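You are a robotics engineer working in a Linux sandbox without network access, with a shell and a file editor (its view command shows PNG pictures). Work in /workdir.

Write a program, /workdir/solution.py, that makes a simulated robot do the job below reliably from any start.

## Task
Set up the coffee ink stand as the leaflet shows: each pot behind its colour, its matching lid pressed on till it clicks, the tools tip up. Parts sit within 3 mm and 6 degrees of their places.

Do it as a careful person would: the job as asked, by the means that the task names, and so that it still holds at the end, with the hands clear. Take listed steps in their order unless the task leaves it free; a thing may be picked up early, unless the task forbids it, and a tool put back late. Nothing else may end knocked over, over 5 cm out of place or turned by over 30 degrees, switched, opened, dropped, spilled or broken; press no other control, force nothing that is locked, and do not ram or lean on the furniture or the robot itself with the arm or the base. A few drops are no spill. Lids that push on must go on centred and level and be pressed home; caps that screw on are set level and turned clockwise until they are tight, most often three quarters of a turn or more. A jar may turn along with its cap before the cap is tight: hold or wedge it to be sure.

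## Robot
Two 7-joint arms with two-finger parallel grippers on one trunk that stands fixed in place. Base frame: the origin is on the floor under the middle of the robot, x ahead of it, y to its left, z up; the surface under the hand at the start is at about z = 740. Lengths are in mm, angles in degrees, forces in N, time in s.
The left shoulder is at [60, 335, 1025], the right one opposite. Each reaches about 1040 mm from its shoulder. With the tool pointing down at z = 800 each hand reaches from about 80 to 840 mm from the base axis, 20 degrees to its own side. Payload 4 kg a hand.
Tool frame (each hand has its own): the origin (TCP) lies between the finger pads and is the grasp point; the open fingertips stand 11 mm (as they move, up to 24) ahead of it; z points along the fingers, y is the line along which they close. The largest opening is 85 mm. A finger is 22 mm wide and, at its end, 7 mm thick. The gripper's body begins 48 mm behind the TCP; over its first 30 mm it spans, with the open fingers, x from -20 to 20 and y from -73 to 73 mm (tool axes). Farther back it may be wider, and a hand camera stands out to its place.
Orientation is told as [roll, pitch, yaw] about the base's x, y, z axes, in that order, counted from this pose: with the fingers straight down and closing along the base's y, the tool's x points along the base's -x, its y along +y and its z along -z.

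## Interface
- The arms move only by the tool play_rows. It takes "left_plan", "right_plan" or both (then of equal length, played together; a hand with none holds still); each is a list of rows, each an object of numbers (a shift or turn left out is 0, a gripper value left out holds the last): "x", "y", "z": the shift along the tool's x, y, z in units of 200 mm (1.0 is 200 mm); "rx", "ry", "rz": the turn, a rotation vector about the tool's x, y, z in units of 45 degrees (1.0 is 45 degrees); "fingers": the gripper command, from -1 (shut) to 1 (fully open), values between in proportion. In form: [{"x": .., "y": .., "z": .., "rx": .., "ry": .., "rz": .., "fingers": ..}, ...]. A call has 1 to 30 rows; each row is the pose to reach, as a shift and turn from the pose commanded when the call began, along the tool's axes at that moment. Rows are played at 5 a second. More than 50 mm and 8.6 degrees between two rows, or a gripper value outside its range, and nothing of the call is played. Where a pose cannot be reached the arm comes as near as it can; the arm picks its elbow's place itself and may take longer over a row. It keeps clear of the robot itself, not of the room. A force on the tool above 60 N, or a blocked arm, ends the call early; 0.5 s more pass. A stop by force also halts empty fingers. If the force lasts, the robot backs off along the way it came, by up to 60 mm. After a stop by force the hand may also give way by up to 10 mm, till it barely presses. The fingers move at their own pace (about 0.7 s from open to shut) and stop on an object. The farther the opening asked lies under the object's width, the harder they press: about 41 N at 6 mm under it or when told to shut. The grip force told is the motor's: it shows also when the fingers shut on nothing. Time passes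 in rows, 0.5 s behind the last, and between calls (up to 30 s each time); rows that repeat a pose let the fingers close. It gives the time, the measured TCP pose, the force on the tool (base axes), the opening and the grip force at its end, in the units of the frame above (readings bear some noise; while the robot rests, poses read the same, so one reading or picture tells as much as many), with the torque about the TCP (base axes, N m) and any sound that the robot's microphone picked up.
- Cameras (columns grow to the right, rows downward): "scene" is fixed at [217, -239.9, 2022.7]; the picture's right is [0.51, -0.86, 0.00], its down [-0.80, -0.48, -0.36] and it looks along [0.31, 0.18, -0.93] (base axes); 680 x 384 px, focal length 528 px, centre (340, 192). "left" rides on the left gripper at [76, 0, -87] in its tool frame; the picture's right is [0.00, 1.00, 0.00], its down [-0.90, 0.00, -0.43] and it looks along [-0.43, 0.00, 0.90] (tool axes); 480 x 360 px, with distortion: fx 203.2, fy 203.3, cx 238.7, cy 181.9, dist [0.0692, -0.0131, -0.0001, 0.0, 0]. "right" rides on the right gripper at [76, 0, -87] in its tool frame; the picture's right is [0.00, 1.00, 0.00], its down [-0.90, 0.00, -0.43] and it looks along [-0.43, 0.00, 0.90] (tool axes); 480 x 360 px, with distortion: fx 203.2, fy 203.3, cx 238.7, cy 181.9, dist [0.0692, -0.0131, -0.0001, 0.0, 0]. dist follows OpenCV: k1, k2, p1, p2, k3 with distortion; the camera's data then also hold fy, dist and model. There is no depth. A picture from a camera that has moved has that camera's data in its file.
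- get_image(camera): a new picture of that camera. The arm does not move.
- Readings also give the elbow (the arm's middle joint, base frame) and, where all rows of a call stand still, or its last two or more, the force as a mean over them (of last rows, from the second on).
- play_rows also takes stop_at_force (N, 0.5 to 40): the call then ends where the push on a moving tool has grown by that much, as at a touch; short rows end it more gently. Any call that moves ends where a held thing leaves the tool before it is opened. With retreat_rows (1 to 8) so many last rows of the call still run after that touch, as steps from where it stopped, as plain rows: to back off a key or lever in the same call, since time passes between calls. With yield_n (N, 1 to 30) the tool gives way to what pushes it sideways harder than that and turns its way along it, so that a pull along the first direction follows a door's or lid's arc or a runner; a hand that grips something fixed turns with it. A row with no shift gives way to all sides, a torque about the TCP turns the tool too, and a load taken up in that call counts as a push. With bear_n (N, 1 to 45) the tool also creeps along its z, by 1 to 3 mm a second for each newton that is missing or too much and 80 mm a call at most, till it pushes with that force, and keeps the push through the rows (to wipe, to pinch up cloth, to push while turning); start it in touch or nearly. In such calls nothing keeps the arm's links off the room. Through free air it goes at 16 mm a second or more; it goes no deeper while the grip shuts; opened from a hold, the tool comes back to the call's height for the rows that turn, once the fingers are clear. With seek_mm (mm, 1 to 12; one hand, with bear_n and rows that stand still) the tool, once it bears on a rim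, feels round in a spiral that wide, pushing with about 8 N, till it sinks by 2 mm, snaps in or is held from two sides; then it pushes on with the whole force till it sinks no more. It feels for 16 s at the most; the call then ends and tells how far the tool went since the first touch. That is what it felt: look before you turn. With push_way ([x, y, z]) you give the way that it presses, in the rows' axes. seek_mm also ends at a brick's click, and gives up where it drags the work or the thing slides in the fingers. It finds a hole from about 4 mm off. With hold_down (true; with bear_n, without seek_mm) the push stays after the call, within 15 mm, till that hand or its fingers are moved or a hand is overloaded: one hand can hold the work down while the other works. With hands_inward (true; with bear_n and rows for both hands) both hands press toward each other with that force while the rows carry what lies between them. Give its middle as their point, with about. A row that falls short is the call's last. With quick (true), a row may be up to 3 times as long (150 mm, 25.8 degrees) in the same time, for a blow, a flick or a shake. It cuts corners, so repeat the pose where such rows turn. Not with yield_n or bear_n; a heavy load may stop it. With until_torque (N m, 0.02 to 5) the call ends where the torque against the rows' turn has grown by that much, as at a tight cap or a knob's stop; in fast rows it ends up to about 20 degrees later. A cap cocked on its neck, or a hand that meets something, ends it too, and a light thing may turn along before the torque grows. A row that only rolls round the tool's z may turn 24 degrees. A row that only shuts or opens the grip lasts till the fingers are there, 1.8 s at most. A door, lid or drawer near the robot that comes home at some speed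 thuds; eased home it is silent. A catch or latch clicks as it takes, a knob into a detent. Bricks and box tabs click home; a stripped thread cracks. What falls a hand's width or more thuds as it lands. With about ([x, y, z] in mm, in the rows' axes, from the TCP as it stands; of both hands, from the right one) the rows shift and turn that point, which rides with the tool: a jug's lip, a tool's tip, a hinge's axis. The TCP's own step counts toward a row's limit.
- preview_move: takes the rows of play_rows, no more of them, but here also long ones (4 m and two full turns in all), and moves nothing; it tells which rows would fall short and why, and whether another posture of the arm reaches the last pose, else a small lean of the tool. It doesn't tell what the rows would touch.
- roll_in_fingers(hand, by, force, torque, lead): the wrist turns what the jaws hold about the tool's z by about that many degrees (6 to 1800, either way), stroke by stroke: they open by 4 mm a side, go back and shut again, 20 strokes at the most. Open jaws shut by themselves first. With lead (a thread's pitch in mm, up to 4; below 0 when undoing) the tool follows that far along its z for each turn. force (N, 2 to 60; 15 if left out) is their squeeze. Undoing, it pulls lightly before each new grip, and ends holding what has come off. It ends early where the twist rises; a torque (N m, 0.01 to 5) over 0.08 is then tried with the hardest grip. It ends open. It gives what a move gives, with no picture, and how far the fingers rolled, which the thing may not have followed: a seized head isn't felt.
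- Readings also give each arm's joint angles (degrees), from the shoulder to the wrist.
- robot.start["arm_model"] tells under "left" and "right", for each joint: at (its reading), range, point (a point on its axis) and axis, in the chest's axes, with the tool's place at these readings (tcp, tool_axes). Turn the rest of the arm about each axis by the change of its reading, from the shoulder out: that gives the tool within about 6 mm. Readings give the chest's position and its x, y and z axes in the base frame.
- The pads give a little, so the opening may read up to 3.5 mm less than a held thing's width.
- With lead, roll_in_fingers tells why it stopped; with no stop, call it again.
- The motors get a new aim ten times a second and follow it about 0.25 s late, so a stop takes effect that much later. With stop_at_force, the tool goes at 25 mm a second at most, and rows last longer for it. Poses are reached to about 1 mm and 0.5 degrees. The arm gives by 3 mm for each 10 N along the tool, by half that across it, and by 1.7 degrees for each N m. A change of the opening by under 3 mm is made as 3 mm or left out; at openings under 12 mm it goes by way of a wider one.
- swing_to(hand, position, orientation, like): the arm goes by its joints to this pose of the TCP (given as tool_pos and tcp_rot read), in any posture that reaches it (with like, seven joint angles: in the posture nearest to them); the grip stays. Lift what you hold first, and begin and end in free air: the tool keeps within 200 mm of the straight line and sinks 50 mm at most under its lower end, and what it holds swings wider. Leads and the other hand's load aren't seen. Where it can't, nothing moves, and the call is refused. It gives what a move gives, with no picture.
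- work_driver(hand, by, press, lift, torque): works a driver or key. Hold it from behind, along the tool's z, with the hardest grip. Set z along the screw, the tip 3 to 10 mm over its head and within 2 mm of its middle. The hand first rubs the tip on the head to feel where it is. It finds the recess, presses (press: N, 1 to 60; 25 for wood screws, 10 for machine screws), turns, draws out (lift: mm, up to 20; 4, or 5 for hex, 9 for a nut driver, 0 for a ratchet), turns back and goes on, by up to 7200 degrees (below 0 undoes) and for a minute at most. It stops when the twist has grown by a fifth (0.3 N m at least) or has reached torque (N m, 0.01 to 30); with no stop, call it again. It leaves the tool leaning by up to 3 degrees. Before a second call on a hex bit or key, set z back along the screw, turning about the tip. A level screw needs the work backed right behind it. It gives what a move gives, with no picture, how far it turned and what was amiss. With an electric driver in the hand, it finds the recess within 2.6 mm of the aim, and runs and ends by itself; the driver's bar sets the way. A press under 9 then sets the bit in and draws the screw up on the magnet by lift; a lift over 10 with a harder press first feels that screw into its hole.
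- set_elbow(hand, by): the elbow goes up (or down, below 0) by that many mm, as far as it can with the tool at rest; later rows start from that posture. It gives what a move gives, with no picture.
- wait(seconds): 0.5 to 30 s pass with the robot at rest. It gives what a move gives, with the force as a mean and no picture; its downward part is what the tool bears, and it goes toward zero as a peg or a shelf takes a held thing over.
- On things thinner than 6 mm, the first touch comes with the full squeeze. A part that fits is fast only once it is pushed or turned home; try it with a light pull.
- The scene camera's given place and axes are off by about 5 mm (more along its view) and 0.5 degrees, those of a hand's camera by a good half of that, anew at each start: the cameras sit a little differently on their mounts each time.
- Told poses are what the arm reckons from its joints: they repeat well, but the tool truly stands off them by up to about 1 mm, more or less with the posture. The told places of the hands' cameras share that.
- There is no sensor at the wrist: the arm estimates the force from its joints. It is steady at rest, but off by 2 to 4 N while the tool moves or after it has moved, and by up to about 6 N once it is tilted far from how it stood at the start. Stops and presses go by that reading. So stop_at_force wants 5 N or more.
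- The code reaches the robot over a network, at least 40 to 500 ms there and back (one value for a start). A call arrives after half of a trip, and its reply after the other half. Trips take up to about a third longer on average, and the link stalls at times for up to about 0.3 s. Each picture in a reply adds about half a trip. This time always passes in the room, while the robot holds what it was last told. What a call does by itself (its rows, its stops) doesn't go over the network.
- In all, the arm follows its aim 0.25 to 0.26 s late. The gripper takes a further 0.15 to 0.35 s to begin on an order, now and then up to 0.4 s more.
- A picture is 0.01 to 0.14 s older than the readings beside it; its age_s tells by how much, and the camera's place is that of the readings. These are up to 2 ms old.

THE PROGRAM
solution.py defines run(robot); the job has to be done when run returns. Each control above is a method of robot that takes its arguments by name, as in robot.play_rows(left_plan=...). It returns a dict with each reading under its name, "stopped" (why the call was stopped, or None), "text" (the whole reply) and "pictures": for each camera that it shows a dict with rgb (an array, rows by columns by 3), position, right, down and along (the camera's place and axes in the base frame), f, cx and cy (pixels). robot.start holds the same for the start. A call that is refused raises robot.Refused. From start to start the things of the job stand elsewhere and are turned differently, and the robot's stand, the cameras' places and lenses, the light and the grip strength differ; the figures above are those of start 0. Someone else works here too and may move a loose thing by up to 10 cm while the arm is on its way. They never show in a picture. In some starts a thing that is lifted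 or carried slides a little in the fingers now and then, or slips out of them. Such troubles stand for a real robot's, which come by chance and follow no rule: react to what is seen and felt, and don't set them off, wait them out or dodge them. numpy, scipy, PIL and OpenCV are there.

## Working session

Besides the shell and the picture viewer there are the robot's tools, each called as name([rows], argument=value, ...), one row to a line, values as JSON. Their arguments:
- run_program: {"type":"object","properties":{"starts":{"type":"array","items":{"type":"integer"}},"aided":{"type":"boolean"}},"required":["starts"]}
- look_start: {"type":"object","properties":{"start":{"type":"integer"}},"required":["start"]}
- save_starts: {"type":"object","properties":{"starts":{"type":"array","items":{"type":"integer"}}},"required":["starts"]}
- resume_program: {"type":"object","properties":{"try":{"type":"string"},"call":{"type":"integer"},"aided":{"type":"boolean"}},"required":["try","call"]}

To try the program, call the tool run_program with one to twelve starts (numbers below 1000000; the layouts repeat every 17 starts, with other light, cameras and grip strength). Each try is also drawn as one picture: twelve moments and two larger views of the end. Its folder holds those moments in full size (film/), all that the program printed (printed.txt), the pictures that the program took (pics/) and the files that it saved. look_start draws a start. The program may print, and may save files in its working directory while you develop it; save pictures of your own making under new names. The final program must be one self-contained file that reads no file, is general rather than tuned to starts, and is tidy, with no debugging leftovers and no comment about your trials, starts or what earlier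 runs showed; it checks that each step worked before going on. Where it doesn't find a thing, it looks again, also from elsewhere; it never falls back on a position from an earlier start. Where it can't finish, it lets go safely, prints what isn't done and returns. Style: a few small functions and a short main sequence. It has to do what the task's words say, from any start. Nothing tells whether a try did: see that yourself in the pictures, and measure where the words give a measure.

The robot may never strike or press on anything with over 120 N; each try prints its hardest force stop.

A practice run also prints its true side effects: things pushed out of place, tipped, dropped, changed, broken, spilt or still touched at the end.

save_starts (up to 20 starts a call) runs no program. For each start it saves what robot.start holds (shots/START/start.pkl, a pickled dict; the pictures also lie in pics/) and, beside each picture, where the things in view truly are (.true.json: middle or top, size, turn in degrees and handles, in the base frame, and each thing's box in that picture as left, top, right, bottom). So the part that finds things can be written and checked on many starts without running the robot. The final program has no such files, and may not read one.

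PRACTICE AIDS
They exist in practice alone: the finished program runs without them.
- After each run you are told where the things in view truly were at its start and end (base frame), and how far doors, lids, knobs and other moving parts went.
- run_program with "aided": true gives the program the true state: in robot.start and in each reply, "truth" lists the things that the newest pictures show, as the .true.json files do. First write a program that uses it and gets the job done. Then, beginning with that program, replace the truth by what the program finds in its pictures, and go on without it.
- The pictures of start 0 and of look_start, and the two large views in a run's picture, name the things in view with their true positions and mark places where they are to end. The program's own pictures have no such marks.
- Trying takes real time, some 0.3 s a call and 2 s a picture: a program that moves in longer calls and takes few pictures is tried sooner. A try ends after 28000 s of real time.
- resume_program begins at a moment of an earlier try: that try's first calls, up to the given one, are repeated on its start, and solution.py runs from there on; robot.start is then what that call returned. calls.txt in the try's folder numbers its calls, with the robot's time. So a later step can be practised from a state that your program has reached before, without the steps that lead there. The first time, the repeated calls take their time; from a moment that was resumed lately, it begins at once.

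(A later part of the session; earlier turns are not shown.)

```bash
cd /workdir; cat src/p3_vision.py src/p4_hand.py
```

```text
# ---------------------------------------------------------------- seeing

MAT_COLOUR = np.array([97, 127, 109])


def colour_masks(rgb, balance):
    """Which pixels show which colour; brightness is judged against the mat's."""
    smooth = cv2.GaussianBlur(rgb, (0, 0), 0.7)
    glaring = smooth > 248
    balanced = np.where(glaring, smooth, np.minimum(smooth * balance, 255)).astype(np.float32)
    hue, saturation, value = cv2.split(cv2.cvtColor(balanced / 255, cv2.COLOR_RGB2HSV))
    hue = (hue + 60) % 360 - 60

    def tone(low, high, least):
        return (hue > low) & (hue < high) & (saturation > least)

    mat = tone(75, 195, 0.1)
    value = value / (np.median(value[mat]) if mat.any() else 0.5)
    amber = np.where(glaring[..., 0], 47, 38)   # overexposed orange turns yellowish
    return {"mat": mat & (value > 0.45),
            "black": (value < 0.75) & (saturation * value < np.where(value < 0.4, 0.17, 0.11)),
            "white": (value > 0.8) & (saturation < 0.3) & ~(mat & (saturation > 0.14)),
            "brown": tone(0, 32, 0.18) & (saturation < 0.72) & (value < 1.5),
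            "red": tone(-20, 14, 0.45) & (value > 0.5),
            "orange": tone(16, amber, 0.59) & (value > 0.6),
            "yellow": tone(amber, 68, 0.5) & (value > 0.8),
            "brass": tone(25, 75, 0.6) & (value < 1.5),
            "glinting brass": tone(34, 75, 0.6) | tone(41, 75, 0.42),
            "green": tone(85, 145, 0.42),
            "glinting green": tone(85, 145, 0.42) | tone(105, 135, 0.31) & (value > 1),
            "blue": tone(200, 250, 0.35)}


def camera_pose(picture):
    pose = np.eye(4)
    pose[:3] = np.column_stack([picture[key] for key in ("right", "down", "along", "position")])
    return pose


class View:
    """A picture of a hand camera, with the camera's pose and the pixels that the gripper leaves clear."""

    def __init__(self, picture, hand):
        self.pose = camera_pose(picture) @ hand.mount
        self.focal = np.array([picture["f"], picture.get("fy", picture["f"])])
        self.centre = np.array([picture["cx"], picture["cy"]])
        self.bend = picture.get("dist", (0, 0))[:2]
        self.rgb = np.asarray(picture["rgb"], np.float32)
        self.clear = np.zeros(self.rgb.shape[:2], np.uint8)
        self.clear[4:-45, 4:-4] = 1
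        self.hide_gripper(hand)
        self.masks = colour_masks(self.rgb, hand.balance)
        self.masks.update({"not " + colour: ~mask for colour, mask in self.masks.items()}, anything=self.clear > 0)

    def hide(self, points, margin=0):
        hull = cv2.convexHull(self.pixels(points).astype(np.int32))
        cv2.fillConvexPoly(self.clear, hull, 0)
        cv2.polylines(self.clear, [hull], True, 0, 1 + 2 * margin)

    def hide_gripper(self, hand):
        gap = hand.opening / 2
        tip = 32.5 - np.sqrt(57.15 ** 2 - (gap - 5) ** 2)
        finger = [(12, gap - 1, tip - 1), (12, gap + 9, tip - 1), (12, gap + 18, tip + 45), (12, gap - 1, tip + 70)]
        links = [(19, gap, tip + 42), (14, gap + 34, tip + 40), (19, 2, 85), (14, 90, 80)]
        for corners in (finger, links):
            for side in (-1, 1):
                self.hide(apply(hand.pose, np.vstack([np.multiply(corners, (face, side, 1)) for face in (-1, 1)])))

    def bridge_glints(self, colour):
        """Counts the bright streak along a lying rod as its colour; on brass, where it looks like an edge, paints it over."""
        mask = self.masks.get("glinting " + colour, self.masks[colour])
        mask = cv2.morphologyEx(np.uint8(mask), cv2.MORPH_CLOSE, np.ones((9, 9))) > 0
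        self.masks.update({colour: mask, "not " + colour: ~mask})
        if colour == "brass":
            self.rgb = np.where(mask[..., None], np.float32([255, 255, 0]), self.rgb)

    def pixels(self, points, remount=np.eye(4)):
        local = apply(inv(self.pose @ remount), points)
        flat = local[..., :2] / np.maximum(local[..., 2:], 1)
        square = np.minimum((flat ** 2).sum(-1, keepdims=True), 3)
        return flat * (1 + self.bend[0] * square + self.bend[1] * square ** 2) * self.focal + self.centre

    def shows(self, colour, pixels):
        mask = self.masks[colour]
        column, row = np.moveaxis(np.clip(pixels + 0.5, 0, np.subtract(mask.shape[::-1], 1)).astype(int), -1, 0)
        return mask[row, column] & (self.clear[row, column] > 0)

    def edge_offsets(self, pixels, normals, reach):
        """How far along each normal the clearest nearby edge lies; NaN where there is none."""
        steps = span(-reach - 2, reach + 2, 0.25)
        probes = (pixels[:, None] + steps[:, None] * normals[:, None]).astype(np.float32)
        profile = cv2.remap(self.rgb, probes[..., 0], probes[..., 1], cv2.INTER_CUBIC, borderMode=cv2.BORDER_REPLICATE)
        slope = norm(gaussian_filter1d(profile, 2.5, axis=1, order=1), axis=2) * 4
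        peaks = (slope >= np.roll(slope, 1, 1)) & (slope > np.roll(slope, -1, 1)) & (abs(steps) <= reach) & (slope > 6)
        best = (peaks * slope * np.exp(-(steps / reach) ** 2)).argmax(1)
        return np.where(peaks.any(1), steps[best], np.nan)


def eye_bearing(shape, pose, shifts, view):
    """Direction (as a complex number) in which a round part sees the camera, for each shift of it."""
    eye = apply(inv(pose), place_of(view.pose)) - shifts
    return eye[..., 0] + 1j * eye[..., 1] if shape.walls else np.ones(eye.shape[:-1])


def turned(points, bearing):
    flat = (points[..., 0] + 1j * points[..., 1]) * np.exp(1j * np.angle(bearing))
    return np.stack(np.broadcast_arrays(flat.real, flat.imag, points[..., 2]), -1)


def likeness(shape, pose, shifts, views):
    """How well the views show the shape's colours (0 to 1), for each shift along the pose's axes."""
    score = np.ones(len(shifts))
    for colour, points in shape.spots:
        alive = score > 0.25
        hits = seen = 0
        for view in views:
            bearing = eye_bearing(shape, pose, shifts[alive, None], view)
            pixels = view.pixels(apply(pose, turned(points, bearing) + shifts[alive, None]))
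            hits = hits + view.shows(colour, pixels).mean(1)
            seen = seen + view.shows("anything", pixels).mean(1)
        score[alive] *= hits / np.maximum(seen, 0.6 * len(views))
        score[~alive] = 0
    return score ** (1 / len(shape.spots))


def best_match(shape, poses, shifts, views):
    """The shifted pose at which the colours agree best, and how well they do."""
    scores = np.array([likeness(shape, pose, shifts, views) for pose in poses])
    which, best = np.unravel_index(scores.argmax(), scores.shape)
    plateau = (scores[which] > scores.max() - 0.02) & (norm(shifts - shifts[best], axis=1) < 15)
    return poses[which] @ frame(*shifts[plateau].mean(0)), scores.max()


def sighted_edges(shape, pose, view, reach):
    """Points of the outline that are in view, the pixels where edges lie near them, and their normals."""
    bearing = eye_bearing(shape, pose, np.zeros(3), view)
    curves = list(shape.edges)
    for radius, bottom, top in shape.walls:
        x = radius * min(radius / abs(bearing), 0.9)
        y = np.sqrt(radius ** 2 - x ** 2)
        curves += [line((x, side * y, bottom), (x, side * y, top), 2) for side in (-1, 1)]
    ends = turned(np.vstack([np.stack([curve[:-1], curve[1:]], 1) for curve in curves]), bearing)
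    pixels = view.pixels(apply(pose, ends))
    normals = (pixels[:, 1] - pixels[:, 0])[:, ::-1] * (1, -1)
    normals /= norm(normals, axis=1, keepdims=True) + 1e-9
    middles = pixels.mean(1)
    found = middles + normals * view.edge_offsets(middles, normals, reach)[:, None]
    clear = view.shows("anything", middles) & np.any([view.shows(shape.skin, middles + k * normals) for k in (-3, 3)], 0)
    return ends.mean(1)[clear], found[clear], normals[clear]


def agreement(shape, pose, view):
    """The share of the outline in view that lies on an edge of the picture."""
    points, found, _ = sighted_edges(shape, pose, view, 2.5)
    return (norm(view.pixels(apply(pose, points)) - found, axis=1) < 1.3).sum() / max(len(points), 20)


def adjust(shape, pose, views, slack, reaches):
    """Lays the outline on the pictures' edges. Slack tells how far the pose (six values: shifts and turns
    along its own axes) and the camera's mount (six more) may be off. Gives the pose and the mount's change."""
    slack = np.asarray(slack, float)
    scale = np.diag(slack)[:, slack > 0]

    def changed(guess):
        change = scale @ guess
        return pose @ frame(*change[:6]), frame(*change[6:])

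    def misses(guess, sightings, reach):
        moved, remount = changed(guess)
        gaps = np.concatenate([((view.pixels(apply(moved, points), remount) - found) * normals).sum(1)
                               for view, (points, found, normals) in zip(views, sightings)])
        gaps = np.nan_to_num(gaps) / (reach / 4)
        return np.r_[np.sign(gaps) * np.sqrt(np.log1p(gaps ** 2)), guess]

    guess = np.zeros(scale.shape[1])
    for reach in reaches:
        moved, remount = changed(guess)
        sightings = [sighted_edges(shape, view.pose @ inv(view.pose @ remount) @ moved, view, reach) for view in views]
        guess = least_squares(misses, guess, args=(sightings, reach), max_nfev=12).x
    return changed(guess)


def fit(shape, pose, views, slack, reaches=(6, 4, 2.5, 2)):
    return adjust(shape, pose, views, slack, reaches)[0]


# ---------------------------------------------------------------- the hands

FINGERS_DOWN = np.diag([-1.0, 1.0, -1.0, 1.0])
ELBOW_OUT = [-10, 25, -45, 82, 18, 78, 145]     # joint angles of a posture that leaves the wrist free to turn
HAND_LENGTH, ARM_LENGTH = 310, 715              # from the wrist to the TCP, and at most to the shoulder
FREE_HEIGHT = 215                               # above the mat, the open fingers pass over the whole kit


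class Hand:
    """One arm with its camera. In a hand's pose z points away from the fingertips."""

    def __init__(self, robot, side):
        self.robot, self.side, self.sign = robot, side, 1 if side == "left" else -1
        self.mount = frame()        # correction of the camera's told pose
        self.balance = np.ones(3)   # gains that take the camera's colour cast out
        self.base = None            # the stand's base, as this arm reckons it
        self.clicked = False        # whether a click was heard while it moved
        self.read(robot.start)
        self.aim = self.pose
        self.eye = inv(self.pose) @ camera_pose(robot.start["pictures"][side])
        self.shoulder = np.add(robot.start["chest position"], (60, self.sign * 335, 0))

    def read(self, reply):
        self.pose = frame(*reply[f"{self.side}_tool_pos"], *reply[f"{self.side}_tcp_rot"])
        self.opening = reply[f"{self.side}_grip_width"]
        self.clicked |= any(text.startswith("heard") and ("snap" in text or "click" in text)
                            for text in reply["text"].splitlines())

    def order(self, control, **arguments):
        try:
            reply = control(**arguments)
        except self.robot.Refused as refusal:
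            raise Trouble(f"a move of the {self.side} arm was refused") from refusal
        self.read(reply)
        return reply

    def look(self):
        picture = self.robot.get_image(camera=self.side)["pictures"][self.side]
        self.pose = camera_pose(picture) @ inv(self.eye)
        return View(picture, self)

    def swing(self, goal):
        angles = angles_of(goal).tolist()
        twist = (self.sign * angles[2] + 90) % 360 - 90
        self.order(self.robot.swing_to, hand=self.side, position=place_of(goal).tolist(), orientation=angles,
                   like=ELBOW_OUT[:6] + [ELBOW_OUT[6] - twist])
        self.aim = self.pose

    def move(self, goal, opening=None, step=40, touch=None, dwell=1):
        """Goes straight to the goal. With touch (N), tells whether that force ended the move."""
        start = self.aim
        change = FINGERS_DOWN @ inv(start) @ goal @ FINGERS_DOWN
        shift, turn = place_of(change), Rotation.from_matrix(change[:3, :3]).as_rotvec(degrees=True)
        count = int(np.clip(np.ceil(max(norm(shift) / step, norm(turn) / 8)), 1, 30 - dwell))
        fingers = {} if opening is None else {"fingers": opening / 42.5 - 1}
        rows = [dict(zip(("x", "y", "z", "rx", "ry", "rz"), (share * np.r_[shift / 200, turn / 45]).tolist()), **fingers)
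                for share in np.minimum(np.arange(1, count + dwell + 1) / count, 1)]
        reply = self.order(self.robot.play_rows, **{f"{self.side}_plan": rows}, **({"stop_at_force": touch} if touch else {}))
        stopped = reply["stopped"] or ("out of reach" if "out of reach" in reply["text"] else "")
        self.aim = self.pose if stopped else goal
        if stopped and "as was asked" not in stopped:
            raise Trouble(f"the {self.side} arm fell short ({stopped.split(';')[0]})")
        if not touch and norm(place_of(goal) - place_of(self.pose)) > 12:
            raise Trouble(f"the {self.side} arm is held up")
        return bool(stopped)

    def settle(self, goal, point=np.zeros(3), **options):
        """Goes to the goal and takes out what the arm misses it by, judged at a point that rides with the hand."""
        if self.move(goal, **options):
            raise Trouble(f"something is in the {self.side} hand's way")
        for _ in range(3):
            miss = np.r_[apply(goal, point) - apply(self.pose, point), angles_of(goal @ inv(self.pose))]
            if (abs(miss) < (0.45, 0.45, 1, 0.2, 0.2, 0.3)).all():
                break
            self.aim = self.pose
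            self.move(goal)

    def rise(self, height, **options):
        return self.move(raised(self.aim, height), **options)

    def fingers(self, opening, dwell=0):
        self.move(self.aim, opening, dwell=dwell)

    def above(self, pose, height):
        return self.within_reach(raised(pose, self.base[2, 3] + height - pose[2, 3]))

    def travel(self, x, y, pitch=-25, yaw=0):
        """Goes up and then, with open fingers, across to a place above the kit."""
        if self.aim[2, 3] < self.base[2, 3] + FREE_HEIGHT - 10:
            self.move(self.above(self.aim, FREE_HEIGHT))
        self.move(self.above(frame(x, y, pitch=pitch, yaw=yaw), FREE_HEIGHT), opening=85)

    def swing_over(self, goal):
        """Goes up and then to above the goal by the joints, so that a wide turn does not wind up the wrist."""
        self.move(self.above(self.aim, FREE_HEIGHT + 50), step=25)
        try:
            self.swing(self.above(goal, FREE_HEIGHT + 50))
        except Trouble:
            for stop in (frame(*place_of(goal), yaw=90 * self.sign), goal):
                self.move(self.above(stop, FREE_HEIGHT + 50), step=25)

    def within_reach(self, goal):
        """The goal, drawn towards the shoulder at its height as far as the arm's length calls for."""
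        wrist = apply(goal, np.array([0, 0, HAND_LENGTH])) - self.shoulder
        spare = np.sqrt(ARM_LENGTH ** 2 - wrist[2] ** 2) / norm(wrist[:2]) - 1
        return frame(*wrist[:2] * min(spare, 0)) @ goal

    def park(self):
        x, y, _ = apply(self.base, np.array([-120, self.sign * 370, 0]))
        if norm(place_of(self.aim)[:2] - (x, y)) > 20:
            self.travel(x, y, pitch=-20)


def take_turn(hands, hand):
    """Makes this hand the working one, the first of the two, and gets the other out of its way."""
    hands.sort(key=lambda other: other is not hand)
    hands[1].park()
```

```bash
cd /workdir; cat src/p5_find.py src/p6_work.py
```

```text
# ---------------------------------------------------------------- finding things

LOOKOUTS = [(-55, 220), (60, 140), (-110, 300), (60, 280), (-110, 100), (0, 20)]    # from the base, to the hand's side
SEARCH_AREA = grid(span(-230, 260, 3), span(-450, 450, 3), 0)                       # from the base


def find_base(hands):
    """The rough pose of the stand's base."""
    poses = [frame(550, 0, TABLE_HEIGHT + MAT_THICKNESS, yaw=yaw) for yaw in span(-42, 42, 6)]
    shifts = grid(span(-300, 300, 5), span(-500, 500, 5), 0)
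    for x, y in ((470, 200), (530, 180), (400, 350), (600, 300)):
        for hand in hands:
            hand.swing(frame(x, hand.sign * y, 1040, pitch=-10))
        pose, score = max((best_match(BASE, poses, shifts, [hand.look()]) for hand in hands), key=lambda match: match[1])
        if score > 0.8:
            return pose
    raise Trouble("the base was not found")


def calibrate(hand):
    """Looks at the base from several sides to learn its pose and how the camera sits on the hand."""
    for attempt in range(3):
        hand.travel(*apply(hand.base, np.array([-20 * attempt, 0, 0]))[:2], pitch=-15)
        views = [hand.look()]
        poses = [hand.base @ frame(yaw=yaw) for yaw in span(-8, 8, 2)]
        rough, score = best_match(BASE, poses, grid(span(-60, 60, 3), span(-60, 60, 3), 0), views)
        if score < 0.8:
            continue
        rough = fit(BASE, rough, views, [10, 10, 10, 0, 0, 4], (8, 6, 4, 2.5))
        for x, y, z, pitch, yaw in ((-10, 80, 105, 0, 90), (-10, 30, 100, -10, 45), (15, 40, 90, 0, 0),
                                    (5, -40, 85, -25, 0), (-30, 40, 100, -15, -25)):
            hand.move(rough @ frame(x, hand.sign * y, z, pitch=pitch, yaw=hand.sign * yaw))
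            views.append(hand.look())
        base, remount = adjust(BASE, rough, views, [10, 10, 10, 0.3, 0.3, 3, 4, 4, 4, 1, 1, 1], (14, 10, 7, 4, 2.5, 2, 2))
        for view in views:
            view.pose = view.pose @ remount
        if min(agreement(BASE, base, view) for view in views) > 0.7:
            gains = MAT_COLOUR / np.median(views[0].rgb[views[0].masks["mat"]], axis=0)
            hand.base, hand.mount, hand.balance = base, hand.mount @ remount, gains / gains.mean()
            return
    raise Trouble(f"the {hand.side} camera could not measure the base")


def read_labels(hand):
    """Which pocket lies behind which colour."""
    for y in (0, 40, -40):
        hand.move(hand.base @ frame(-70, y, 85, pitch=-25))
        view = hand.look()
        labels = [view.pixels(apply(hand.base, grid(-54, pocket + span(-9, 9, 3), [11, 13, 15]))) for pocket in POCKET_YS]
        votes = np.array([[view.shows(ink, label).mean() for label in labels] for ink in INKS])
        inks, pockets = linear_sum_assignment(votes, maximize=True)
        if (votes[inks, pockets] > 0.4).sum() >= 3:
            return {INKS[ink]: POCKET_YS[pocket] for ink, pocket in zip(inks, pockets)}
    raise Trouble("the colour labels could not be read")


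def stereo_views(hand, pose, ahead=-20):
    """Two pictures of a place, from its left and its right."""
    views = []
    for side in (hand.sign, -hand.sign):
        hand.travel(pose[0, 3] + ahead, pose[1, 3] + 60 * side)
        views.append(hand.look())
    return views


def evidence(shape, pose, views):
    """How well (0 to 2) the views show both the outline and the colours of the shape at that pose."""
    return min(agreement(shape, pose, view) for view in views) + likeness(shape, pose, np.zeros((1, 3)), views)[0]


def confirmed(shape, pose, views):
    return evidence(shape, pose, views) > 1.48


def follow_base(hands):
    """Looks whether the base has been moved, and if so, where to."""
    known = hands[0].base
    hands[0].swing_over(known)
    views = stereo_views(hands[0], known)
    poses = [known @ frame(yaw=yaw) for yaw in span(-45, 45, 3)]
    rough, _ = best_match(BASE, poses, grid(span(-120, 120, 3), span(-120, 120, 3), 0), views)
    old, new = (fit(BASE, pose, views, [6, 6, 0, 0, 0, 3], (8, 6, 4, 2.5)) for pose in (known, rough))
    seen = new if agreement(BASE, new, views[0]) > agreement(BASE, old, views[0]) + 0.1 else old
    if norm(place_of(seen) - place_of(known)) > 3:
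        for hand in hands:
            hand.base = hand.base @ inv(known) @ seen


def measure_base(hand, views):
    return fit(BASE, hand.base, views, [2, 2, 1, 0, 0, 0.5], (4, 3, 2))


def measure_seat(hand, part, view):
    """The part's seat, measured afresh on the thing that is to take it."""
    shape = part.onto.shape
    slack = [1.5, 1.5, 0, 0, 0, 0] if shape.walls else [1.5, 1.5, 0.5, 0, 0, 0.5]
    pose = fit(shape, hand.base @ part.onto.seat, [view], slack, (5, 3, 2, 2))
    if agreement(shape, pose, view) < 0.45:
        raise Trouble(f"the {part.onto.name} is no longer where it was")
    return pose @ inv(part.onto.seat) @ part.seat


def fit_resting(hand, part, pose, views):
    """Measures a part that stands ready, and sets it on the surface that it is seen to stand on."""
    shape, turn = part.shape.between(part.kind.sunk[0], np.inf), 3 if part.kind is RAIL_KIND else 0
    pose = fit(shape, pose, views, [4, 4, 4, 0, 0, turn], (5, 3, 2))
    gap = min(np.subtract(part.kind.rests, (inv(hand.base) @ pose)[2, 3]), key=abs)
    return fit(shape, pose @ frame(z=gap), views, [4, 4, 0, 0, 0, turn], (5, 3, 2)) if abs(gap) < 4.5 else pose


def spot(hand, part, lookout, ruled_out):
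    """Where the part seems to be from one lookout, or None."""
    x, y = lookout
    hand.travel(*apply(hand.base, np.array([x, hand.sign * y, 0]))[:2], pitch=-30)
    area = SEARCH_AREA[SEARCH_AREA[:, 1] * hand.sign > -20]
    for place in ruled_out:
        area = area[norm(area[:, :2] - place[:2], axis=1) > 35]
    yaws = span(-40, 40, 5) if part.kind is RAIL_KIND else [0]
    poses = [hand.base @ frame(z=part.kind.rests[0], yaw=yaw) for yaw in yaws]
    pose, score = best_match(part.shape.between(part.kind.sunk[0], np.inf), poses, area, [hand.look()])
    return pose if score > 0.7 else None


def find(hands, part, done):
    """Looks for a loose part from one lookout after another. Gives its sighting if it stands somewhere."""
    shape = part.shape.between(part.kind.sunk[0], np.inf)
    levels = [grid(span(-30, 30, 2), span(-30, 30, 2), rest - part.kind.rests[0]) for rest in part.kind.rests]
    twins = [place_of(twin.seat) for twin in done if twin.shape is part.shape]
    for hand, lookout in [(hand, lookout) for some in (LOOKOUTS[:2], LOOKOUTS[2:]) for hand in hands for lookout in some]:
        take_turn(hands, hand)
        guess = spot(hand, part, lookout, twins)
        if guess is None:
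            continue
        views = stereo_views(hand, guess)
        poses = [fit_resting(hand, part, best_match(shape, [guess], level, views)[0], views) for level in levels]
        pose = max(poses, key=lambda candidate: evidence(shape, candidate, views))
        place = place_of(inv(hand.base) @ pose)
        if confirmed(shape, pose, views) and all(norm((place - twin)[:2]) > 12 for twin in twins):
            return pose, views
    return None


def inspect(hand, part):
    """Looks at a part's seat. Tells whether the part sits right and, if it is there at all, its sighting."""
    shape = part.shape.between(part.kind.sunk[1], np.inf)
    for ahead in (-20, -60):
        views = stereo_views(hand, hand.base @ part.seat, ahead)
        guess = seat = measure_base(hand, views) @ part.seat
        if part.kind is FORK_KIND:
            leaning = [seat @ frame(pitch=lean) for lean in span(-9, 9, 0.5)]
            guess, _ = best_match(shape, leaning, grid(span(-2, 2, 1), 0, 0), views)
        pose = fit(shape, guess, views, [1.2, 1, 2, 0.5, 0.5, 0 if shape.walls else 1], (4, 3, 2))
        if confirmed(shape, pose, views):
            return sits_right(part, inv(seat) @ pose), (pose, views)
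    return False, None


def sits_right(part, offset):
    middle = place_of(offset @ frame(z=part.kind.height / 2))
    return norm(middle[:2]) < part.kind.play and abs(offset[2, 3]) < part.kind.stuck_above + 2 and lean_of(offset) < 4


# ---------------------------------------------------------------- handling

LANE = 40       # parts are carried along the stand this far behind their seats
NUDGES = [(0, 0), (1.3, 0), (-1.3, 0), (0, 1.3), (0, -1.3), (2.6, 0), (-2.6, 0),
          (1.5, 1.5), (-1.5, -1.5), (1.5, -1.5), (-1.5, 1.5)]


def grip_on(hand, part, pose):
    """The hand's pose in the frame of a part that it is to take."""
    height, ahead = part.kind.grip
    if part.kind is RAIL_KIND:
        lean = np.interp(hand.sign * pose[1, 3], [40, 160], [30, 12])   # towards the shoulder, for reach
        lowest = 2 + 11 * np.sin(np.radians(lean)) - (inv(hand.base) @ pose)[2, 3]
        return frame(z=max(height, lowest), pitch=lean, yaw=90 * hand.sign) @ frame(z=ahead)
    return frame(z=height, pitch=part.kind.pitch) @ frame(z=ahead)


def roomiest_turn(pose, views):
    """Turns the pose of a round part so that the fingers come down on bare mat."""
    footprints = grid([-12, 0, 12], [-40, -34, -28, 28, 34, 40], 8)

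    def room(yaw):
        points = apply(pose @ frame(yaw=yaw), footprints)
        return np.any([view.shows("mat", view.pixels(points)) for view in views], 0).mean() - abs(yaw) / 200

    return pose @ frame(yaw=max(span(-45, 45, 15), key=room))


def holds(hand, part):
    return -4.5 < hand.opening - part.kind.width < 3


def pick(hand, part, pose, views):
    """Grips the part and gives its pose in the hand's frame."""
    shape = part.shape.between(part.kind.sunk[0], np.inf)
    if part.kind in (POT_KIND, LID_KIND):
        pose = roomiest_turn(pose, views)
    grip = grip_on(hand, part, pose)
    _, pitch, yaw = angles_of(pose @ grip)
    hand.travel(pose[0, 3] - 60, pose[1, 3], pitch, yaw)
    for height, options in ((65, {"opening": part.kind.width + 22}), (0, {"step": 5, "touch": 10})):
        hand.settle(raised(pose @ grip, height), **options)
        views = views + [hand.look()]
        pose = fit_resting(hand, part, pose, views)
        if agreement(shape, pose, views[-1]) < 0.6:
            raise Trouble(f"the {part.name} is no longer where it was")
    hand.settle(pose @ grip)
    hand.fingers(0)
    if not holds(hand, part):
        raise Trouble(f"the fingers did not get the {part.name}")
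    return inv(hand.pose) @ pose


def regauge(hand, part, hold, view):
    """The part's pose in the hand now; it may have slid."""
    if not holds(hand, part):
        raise Trouble(f"the {part.name} slipped out of the fingers")
    shape, pose = part.shape.between(0, 90), hand.pose @ hold
    slack = [0.7, 0.5, 2, 0.5, 0, 0.5] if part.kind is RAIL_KIND else [0.15, 0.7, 2, 0, 0, 0]
    fits = {slide: fit(shape, pose @ frame(z=-slide), [view], slack, (4, 3, 2)) for slide in range(0, 19, 3)}

    def merit(slide):
        colours = likeness(shape, fits[slide], np.zeros((1, 3)), [view])[0]
        return agreement(shape, fits[slide], view) + 0.3 * colours - 0.003 * slide

    return inv(hand.pose) @ fits[max(fits, key=merit)]


def carry(hand, part, hold, goal):
    """Lifts the held part and takes it along the lane till it is abreast of the goal."""
    lane = part.seat[0, 3] + LANE
    _, y, z = place_of(inv(hand.base) @ hand.pose @ hold)
    hand.rise(part.kind.lift - z, step=15)
    for along in (y, (inv(hand.base) @ goal)[1, 3]):
        now = regauge(hand, part, hold, hand.look())
        hand.move(hand.base @ frame(lane, along, part.kind.lift) @ inv(now), step=25)


def look_past(hand, part, hold):
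    """A picture in which the held part is blanked out."""
    view = hand.look()
    view.hide(apply(hand.pose @ regauge(hand, part, hold, view), np.vstack(part.shape.edges)), margin=8)
    return view


def insert(hand, part, hold, seat):
    """Lowers the held part into a seat; where it meets the rim, tries again a little aside."""
    now, depth = regauge(hand, part, hold, hand.look()), part.kind.depth
    hand.move(raised(seat, part.kind.lift - (inv(hand.base) @ seat)[2, 3]) @ inv(now), step=25)
    for x, y in NUDGES:
        now = regauge(hand, part, hold, hand.look())
        hand.settle(seat @ frame(x, y, depth + 6) @ inv(now), place_of(now), step=15)
        hand.rise(-(inv(seat) @ hand.pose @ hold)[2, 3] - 4, step=5, touch=7)
        if min((inv(seat) @ hand.pose @ held)[2, 3] for held in (hold, now)) < part.kind.stuck_above:
            return
        hand.move(seat @ frame(x, y, depth + 12) @ inv(now), step=10)
    raise Trouble(f"the {part.name} does not go into its place")


def let_go(hand, part):
    hand.fingers(part.kind.width + 11)
    hand.rise(30, step=15)


def deliver(hand, part, hold):
    carry(hand, part, hold, hand.base @ part.seat)
    insert(hand, part, hold, measure_seat(hand, part, look_past(hand, part, hold)))


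def transfer(hand, part, pose, views):
    """Takes a standing part to its seat and lets go of it there; failing that, puts it back."""
    hold = pick(hand, part, pose, views)
    home = hand.pose @ hold
    try:
        deliver(hand, part, hold)
    except Trouble:
        if holds(hand, part):
            carry(hand, part, hold, home)
            insert(hand, part, hold, home)
        raise
    finally:
        let_go(hand, part)


def press_lid(hand, lid):
    """Presses on the middle of a lid with the shut fingertips, harder each time, till it clicks."""
    hand.move(hand.base @ lid.seat @ frame(z=55), opening=0)
    hand.settle(hand.base @ lid.seat @ frame(z=46))
    for force in (12, 20, 28, 34, 40):
        hand.rise(-14 - 0.6 * force, step=4, touch=force)
        if hand.clicked:
            break
    hand.rise(40)
    if not hand.clicked:
        raise Trouble(f"the {lid.name} did not click")


def stand_upright(hand, fork):
    """Pinches the fork by its faces, sets it squarely on its foot in the middle of its hole and eases off."""
    pinch = frame(z=128, yaw=90 * hand.sign)
    grip = hand.base @ fork.seat @ pinch
    hand.travel(*place_of(grip)[:2], pitch=0, yaw=angles_of(grip)[2])
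    hand.move(raised(grip, 55), opening=50)
    grip = measure_base(hand, [hand.look()]) @ fork.seat @ pinch
    hand.settle(grip, step=5, touch=10)
    hand.fingers(12)
    hand.fingers(0)
    hand.settle(raised(grip, 3), place_of(inv(pinch)))
    hand.rise(-4, step=2, touch=5)
    hand.fingers(6, dwell=6)
    hand.fingers(14)
    hand.fingers(50)
    hand.rise(55, step=20)


def straighten(hands, fork):
    """The flat fork can lean in its round hole; stands it up till it stays upright."""
    for _ in range(12):
        right, sighting = inspect(hands[0], fork)
        if right or not sighting:
            return
        take_turn(hands, max(hands, key=lambda hand: hand.sign * (hand.base @ fork.seat)[1, 3]))
        stand_upright(hands[0], fork)
```

```bash
cd /workdir; cat src/p7_fallen.py src/p8_job.py; cat dev/build.sh dev/drop.py
```

```text
# ---------------------------------------------------------------- long parts that have fallen

FINGERTIP = 24.6    # ahead of the TCP, with the fingers nearly shut
SEARCH_SPOTS = [(90, 50), (60, 240), (60, 430), (-170, 130)]                           # from the base, to the hand's side
OVERHEAD = [(-50, 90, 10), (-50, -60, 30), (0, -20, 120), (0, 100, 180), (0, 0, 65)]   # x, y, yaw
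# The hand as boxes: height over the fingertips at which each begins, its ends in x, its y beyond the opening.
HAND_BULK = np.array([(0, -11, 11, 8), (40, -19, 19, 35), (60, -20, 20, 52), (85, -38, 38, 62), (92, -112, 68, 20)])


def spine_of(hand, part):
    """A frame in the middle of a long part, with z along it and x down when it lies; and the part's length."""
    if part.kind is RAIL_KIND:
        return frame(z=5, pitch=90, yaw=90 * hand.sign), 216
    return frame(z=part.kind.height / 2), part.kind.height


def pointing(place, direction):
    x, y, z = direction
    return frame(*place, pitch=np.degrees(np.arctan2(np.hypot(x, y), z)), yaw=np.degrees(np.arctan2(y, x)))


def lies_flat(hand, part, pose):
    middle = inv(hand.base) @ pose @ spine_of(hand, part)[0]
    return abs(middle[2, 3] - part.kind.thickness / 2) < 3 and abs(lean_of(middle) - 90) < 3


def fit_flat(hand, part, pose, views):
    """Measures a long part as lying flat on the mat."""
    spine, _ = spine_of(hand, part)
    middle = inv(hand.base) @ pose @ spine
    pose = hand.base @ pointing((*middle[:2, 3], part.kind.thickness / 2), (*middle[:2, 2], 0)) @ inv(spine)
    upright = abs(spine[:3, 0]).round()
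    return fit(part.shape, pose, views, 4 * np.r_[1 - upright, upright])


def fit_fallen(hand, part, pose, views):
    """Measures a long part: which way round it is, and whether it lies flat or is propped up."""
    spine, length = spine_of(hand, part)
    along = np.outer(span(-length / 2, length / 2, 3), spine[:3, 2])
    fits = []
    for roll in (0, 180):
        guess, _ = best_match(part.shape, [pose @ spine @ frame(roll=roll) @ inv(spine)], along, views)
        for _ in range(2):
            guess = fit(part.shape, guess, views, [4, 4, 4, 4, 4, 0 if part.shape.walls else 4])
        fits += [(guess, 0.2 * min((guess @ spine)[2, 2], 0)), (fit_flat(hand, part, guess, views), 0.15)]

    def merit(guess, bonus):
        axis = apply(guess @ spine, grid(0, 0, span(-length / 2, length / 2, 3)))
        outline = [agreement(part.shape, guess, view) + 0.7 * view.shows("white", view.pixels(axis)).mean() for view in views]
        return bonus + np.mean(outline) + likeness(part.shape, guess, np.zeros((1, 3)), views)[0]

    return max(fits, key=lambda candidate: merit(*candidate))[0]


def match_lying(hand, part, place, views):
    """Tries the part along lines through thin things of its colour. Gives its pose, or None."""
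    colour, (spine, length) = part.shape.spots[0][0], spine_of(hand, part)
    for view in views:
        view.bridge_glints(colour)
    speck = Shape([(colour, np.zeros((1, 3))), ("not " + colour, arc(25, 0, step=30))], [])
    points = grid(place[0] + span(-150, 150, 3), place[1] + span(-150, 150, 3), hand.base[2, 3] + span(2, 122, 4))
    points = points[likeness(speck, frame(), points, views) > 0.72]
    for _ in range(5):
        pairs = np.random.default_rng(0).choice(points, (5000, 2)) if len(points) else []
        poses = [pointing(start, end - start) @ inv(spine) for start, end in pairs if 0.3 < norm(end - start) / length < 1]
        if not poses:
            break
        pose, _ = best_match(part.shape, poses[:500], np.outer(span(-length / 2, length / 2, 4), spine[:3, 2]), views)
        pose = fit_fallen(hand, part, pose, views)
        clearest = sorted(views, key=lambda view: agreement(part.shape, pose, view))[-3:]
        standing = abs(lean_of(pose @ spine) - 90) > (60 if part.kind is POST_KIND else 84)
        if confirmed(part.shape, pose, clearest) and not standing:
            return pose
        points = points[norm((points - place_of(pose @ spine))[:, :2], axis=1) > 30]
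    return None


def look_down(hand, part, place):
    """Looks at a place from above, from all round. Gives the part's sighting if it lies there."""
    hand.swing_over(frame(*place, yaw=hand.sign * 30))
    views = []
    for x, y, yaw in OVERHEAD:
        hand.travel(place[0] + x, place[1] + hand.sign * y, pitch=0, yaw=hand.sign * yaw)
        views.append(hand.look())
    pose = match_lying(hand, part, place, views)
    return None if pose is None else (pose, views)


def find_fallen(hands, part):
    """Searches the mat for a long part that lies on its side."""
    for (x, y), hand in product(SEARCH_SPOTS if part.kind.thickness else [], hands):
        take_turn(hands, hand)
        sighting = look_down(hand, part, apply(hand.base, np.array([x, hand.sign * y, 0])))
        if sighting:
            return look_down(hand, part, place_of(sighting[0] @ spine_of(hand, part)[0])) or sighting
    raise Trouble(f"the {part.name} was not found")


def obstacles_near(hand, part, pose, views, done):
    """Points, in the base's frame, of the parts that are in place and of whatever else hides the mat."""
    spine, length = spine_of(hand, part)
    middle, heights = inv(hand.base) @ pose @ spine, span(6, 198, 4)
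    points = grid(middle[0, 3] + span(-160, 160, 4), middle[1, 3] + span(-160, 160, 4), heights)
    solid = ~np.any([view.shows("mat", view.pixels(apply(hand.base, points))) for view in views], 0)
    mat = np.vstack([points[~solid & (points[:, 2] == heights[0]), :2], middle[:2, 3]])
    hidden = np.logical_and.accumulate(solid.reshape(-1, len(heights)), 1) * heights
    tops = np.repeat(hidden.max(1), len(heights))
    tops = np.maximum(np.minimum(tops, BASE_HEIGHT), np.where((abs(points[:, :2]) < (68, 130)).all(1), 0, tops - 30))
    _, across, along = apply(inv(middle), points).T
    solid = (points[:, 2] <= tops) & ((abs(across) > part.kind.width / 2 + 5) | (abs(along) > length / 2 + 5))
    solid &= ((points[:, :2] > np.percentile(mat, 4, 0)) & (points[:, :2] < np.percentile(mat, 96, 0))).all(1)
    for other in done:
        reach = (16, 110) if other.kind is RAIL_KIND else other.kind.width / 2 + 2
        offsets = points - place_of(other.seat)
        solid |= (abs(offsets[:, :2]) < reach).all(1) & (offsets[:, 2] < other.kind.height + 2)
    underside = middle[2, 3] - abs(middle[2, 2]) * length / 2 - part.kind.thickness / 2
    return points[solid & (points[:, 2] > underside + 3)]


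def clearance(goal, opening, obstacles):
    x, y, z = (apply(inv(goal), obstacles) + (0, 0, FINGERTIP)).T[..., None]
    low, back, front, side = HAND_BULK.T
    return np.max([low - z, back - x, x - front, abs(y) - side - opening / 2], 0).min(initial=99)


def approaches(hand, part, pose):
    """Ways to deal with a fallen part, each as an action and the hand's pose in the part's frame."""
    spine, length = spine_of(hand, part)
    if lies_flat(hand, part, pose) or lean_of(pose @ spine) < 60:
        aslant = frame(z=part.kind.grip[0] - 5, pitch=-45) @ frame(z=FINGERTIP)
        yield "take", grip_on(hand, part, pose) if part.kind is RAIL_KIND else aslant
    for along in span(-0.3, 0.3, 0.075) * length:
        for pitch, turn in product((-45, -70, -90, -110), (0, 180)):
            yield "shift", spine @ frame(4, 0, along, pitch=pitch) @ frame(z=FINGERTIP, yaw=turn)
        for pitch, turn in product((-70, -90, -110), (-90, 90)):
            yield "drag", spine @ frame(z=along, pitch=pitch) @ frame(z=FINGERTIP, yaw=turn)


def symmetries(part):
    spins = [frame(yaw=spin) for spin in ((0, 90, 180, 270) if part.shape.walls else (0,))]
    return spins + [frame(z=part.kind.height, roll=180) @ spin for spin in spins if part.kind is POST_KIND]


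def strain(hand, goal):
    """How far, in degrees, the hand must lean and twist to get there; infinite where the arm cannot."""
    if lean_of(goal) > 55 or hand.sign * goal[1, 3] < -100 or not np.allclose(hand.within_reach(goal), goal):
        return np.inf
    twist = abs(angles_of(frame(yaw=-hand.sign * 90) @ goal)[2])
    return lean_of(goal) + twist if twist < 105 else np.inf


def plan_approach(hands, part, pose, obstacles):
    """The most useful approach for which a hand has room and reach: hand, action, the part's pose, grip."""
    plans = []
    for hand, symmetry in product(hands, symmetries(part)):
        lying = hand.base @ inv(hands[0].base) @ pose @ symmetry
        for action, grip in approaches(hand, part, lying):
            goal = raised(lying @ grip, 4)
            cost = strain(hand, goal) / 40 + norm(place_of(grip) - place_of(spine_of(hand, part)[0])) / 20
            if cost < np.inf:
                room = clearance(inv(hand.base) @ goal, 0 if action == "drag" else part.kind.width + 8, obstacles)
                merit = {"take": 200, "shift": 100, "drag": 0}[action] + min(room, 6) + (hand is hands[0]) - cost
                if room > (8 if action == "take" else 0):
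                    plans.append((merit, hand, action, lying, grip))
    if not plans:
        raise Trouble(f"the {part.name} lies where the fingers cannot get at it")
    return max(plans, key=lambda plan: plan[0])[1:]


def reach_down(hand, goal):
    """Lowers the hand to the goal, or till it meets what lies under it."""
    if hand.move(goal, step=3, touch=5):
        hand.move(raised(goal, hand.pose[2, 3] - goal[2, 3] + 0.5))


def drag(hand, part, pose, grip, obstacles):
    """Presses on the part with shut fingers and draws it sideways, away from its nearest neighbour."""
    spine, length = spine_of(hand, part)
    _, across, along = apply(inv(pose @ spine) @ hand.base, obstacles).T
    away = -np.sign(min(across[abs(along) < length / 2], key=abs, default=1)) * (pose @ spine)[:2, 1]
    hand.move(raised(pose @ grip, 40), opening=0)
    reach_down(hand, raised(pose @ grip, -4))
    hand.rise(-3)
    hand.move(frame(*30 * away) @ hand.aim, step=4, touch=15)
    hand.rise(30)
    return place_of(frame(*20 * away) @ pose @ spine)


def pinch(hand, part, pose, grip):
    """Grips a fallen part, lifts it free and gives its pose in the hand's frame."""
    hand.move(raised(pose @ grip, 40), opening=part.kind.width + 22)
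    if lies_flat(hand, part, pose):
        pose = fit_flat(hand, part, pose, [hand.look()])
    hand.settle(raised(pose @ grip, 35), opening=part.kind.width + 8)
    middle = pose @ spine_of(hand, part)[0]
    reach_down(hand, raised(pose @ grip, -7 if abs(middle[2, 2]) < 0.3 else 0))
    hand.fingers(0)
    if hand.opening < 4:
        let_go(hand, part)
        raise Trouble(f"the fingers did not get the {part.name}")
    hold = inv(hand.pose) @ pose
    way_out = middle[:3, 2] * np.sign(middle[2, 2]) * 70 if abs(middle[2, 2]) > 0.75 else (0, 0, 30)
    hand.move(hand.within_reach(frame(*way_out) @ hand.aim), step=15)
    return hold


def lay_by(hand):
    """A place beside the stand that is free once the pots and lids are on it."""
    return hand.base @ frame(10, hand.sign * 240, 4)


def lying_aside(hand, part, hold):
    """The hand's pose at which the held part lies in the lay-by, its tip towards the shoulder if the wrist allows."""
    grip = inv(hold @ spine_of(hand, part)[0])
    return lay_by(hand) @ frame(pitch=90, yaw=hand.sign * (120 if grip[1, 1] > 0 else 185)) @ grip


def lay_aside(hand, part, hold):
    """Lays the held part in the lay-by or, if the arm does not get there, on whatever is below it."""
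    goal = lying_aside(hand, part, hold)
    try:
        hand.swing_over(goal)
        hand.move(raised(goal, 40), step=25)
    finally:
        if hand.opening > 4:
            reach_down(hand, raised(hand.aim, goal[2, 3] - hand.aim[2, 3]))
        let_go(hand, part)
    return place_of(lay_by(hand))


def retrieve(hands, part, done):
    """Takes a fallen part to its seat. Where it lies awkwardly, drags it clear or lays it in the open first."""
    sighting = find_fallen(hands, part)
    for _ in range(12):
        obstacles = obstacles_near(hands[0], part, *sighting, done)
        hand, action, pose, grip = plan_approach(hands, part, sighting[0], obstacles)
        take_turn(hands, hand)
        hand.swing_over(pose @ grip)
        hold = None if action == "drag" else pinch(hand, part, pose, grip)
        if action == "take":
            try:
                hand.swing_over(lying_aside(hand, part, hold))
                hand.swing_over(lay_by(hand) @ inv(hold))
                deliver(hand, part, hold)
                return let_go(hand, part)
            except Trouble:
                if not holds(hand, part):
                    raise
        place = drag(hand, part, pose, grip, obstacles) if action == "drag" else lay_aside(hand, part, hold)
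        sighting = look_down(hand, part, place)
        if not sighting:
            break
    raise Trouble(f"the {part.name} could not be taken up")


# ---------------------------------------------------------------- the job

def put_in(hands, part, done, sighting, as_fallen):
    """One go at getting a part into its seat, from where it was sighted or from wherever it is found."""
    if not sighting and not as_fallen:
        sighting = find(hands, part, done)
    if sighting:
        transfer(hands[0], part, *sighting)
    else:
        retrieve(hands, part, done)
    if part.kind is LID_KIND:
        press_lid(hands[0], part)
    if part.kind is FORK_KIND:
        straighten(hands, part)


def install(hands, part, done, sighting=None):
    """Puts one part in its place and makes sure by eye, and of a lid by ear, that it sits there."""
    for hand in hands:
        hand.clicked = False
    troubled = False
    for attempt in range(14):
        try:
            if troubled:
                follow_base(hands)
            else:
                put_in(hands, part, done, sighting, as_fallen=part.kind.thickness and attempt % 6 > 3)
            (right, sighting), troubled = inspect(hands[0], part), False
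            if right and (part.kind is not LID_KIND or hands[0].clicked):
                return
        except Trouble as trouble:
            print(f"{part.name}: {trouble}; looking again")
            troubled = True
    raise Trouble(f"the {part.name} could not be put in its place")


def survey(hands):
    """Finds and measures the base, and gives the leaflet's steps for the colours on it."""
    base = find_base(hands)
    for hand in hands:
        hand.base = base
    for hand in hands[::-1]:
        take_turn(hands, hand)
        calibrate(hand)
    return leaflet_steps(read_labels(hands[0]))


def still_right(hands, part, done):
    """A last look at a part. A tool that has shifted is set in again."""
    right, sighting = inspect(hands[0], part)
    if not right and part.onto.kind is RAIL_KIND:
        install(hands, part, done, sighting)
        return True
    return right


def withdraw(hand):
    try:
        if hand.base is not None:
            hand.park()
    except Trouble as trouble:
        print(f"The {hand.side} hand could not be parked: {trouble}.")


def run(robot):
    hands = [Hand(robot, "left"), Hand(robot, "right")]
    steps, done = leaflet_steps(dict(zip(INKS, POCKET_YS))), []
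    try:
        steps = survey(hands)
        for part in steps:
            install(hands, part, done)
            done.append(part)
        for part in steps:
            if part.kind not in (POT_KIND, POST_KIND):      # the lids and the rail vouch for what is under them
                done.remove(part)
                done += [part] if still_right(hands, part, done) else []
    except Trouble as trouble:
        print(f"Stopped: {trouble}.")
    for hand in hands:
        withdraw(hand)
    left = [part.name for part in steps if part not in done]
    print(f"Not in place: {', '.join(left)}." if left else "The stand is set up.")
#!/bin/bash
cd /workdir
cat src/p[1-9]_*.py > solution.py
if [ "$1" != clean ]; then cat dev/wrap.py $1 >> solution.py; fi
python3 -m py_compile solution.py && wc -l solution.py

# ======== development only: let go of parts on purpose
_D=dict(count=None,n={},rng=None)
def _arm(h,part,*a,**k):
    if _D['rng'] is None: _D['rng']=np.random.default_rng(int(abs(h.pose[0,3])*1000)+globals().get('_SEED',0))
    _D['count']=None
    if _D['n'].get(part.name,0)<_TIMES and any(w in part.name for w in _WHICH): _D['n'][part.name]=_D['n'].get(part.name,0)+1; _D['count']=_D['rng'].choice(globals().get('_WHEN',[1,2,2,2,3]))
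_before('deliver',_arm)
_move0=Hand.move
def _dropmove(h,goal,*a,**k):
    if _D['count'] is not None and _S['held']:
        if _D['count']==0:
            _D['count']=None; s=_D['rng'].uniform(0,.85) if goal[2,3]-h.aim[2,3]<40 else _D['rng'].uniform(38,52)/(goal[2,3]-h.aim[2,3]); mid=h.aim.copy(); mid[:3,3]+=s*(goal[:3,3]-mid[:3,3])
            _move0(h,mid); _S['held']=None; log('  DROP at',place_of(inv(h.base)@mid))
            try: _move0(h,goal if _D['rng'].random()<.3 else mid,opening=h.opening+_D['rng'].choice([5,25]),step=25)
            finally: _move0(h,h.aim,dwell=4); _move0(h,h.aim,opening=0)
            raise Trouble('dropped on purpose')
        _D['count']-=1
    return _move0(h,goal,*a,**k)
Hand.move=_dropmove
def print(*a,**k):
    if 'file' not in k: log('PRINT',*a)
    if 'file' in k or 'looking again' not in a[0]: _print(*a,**k)
```

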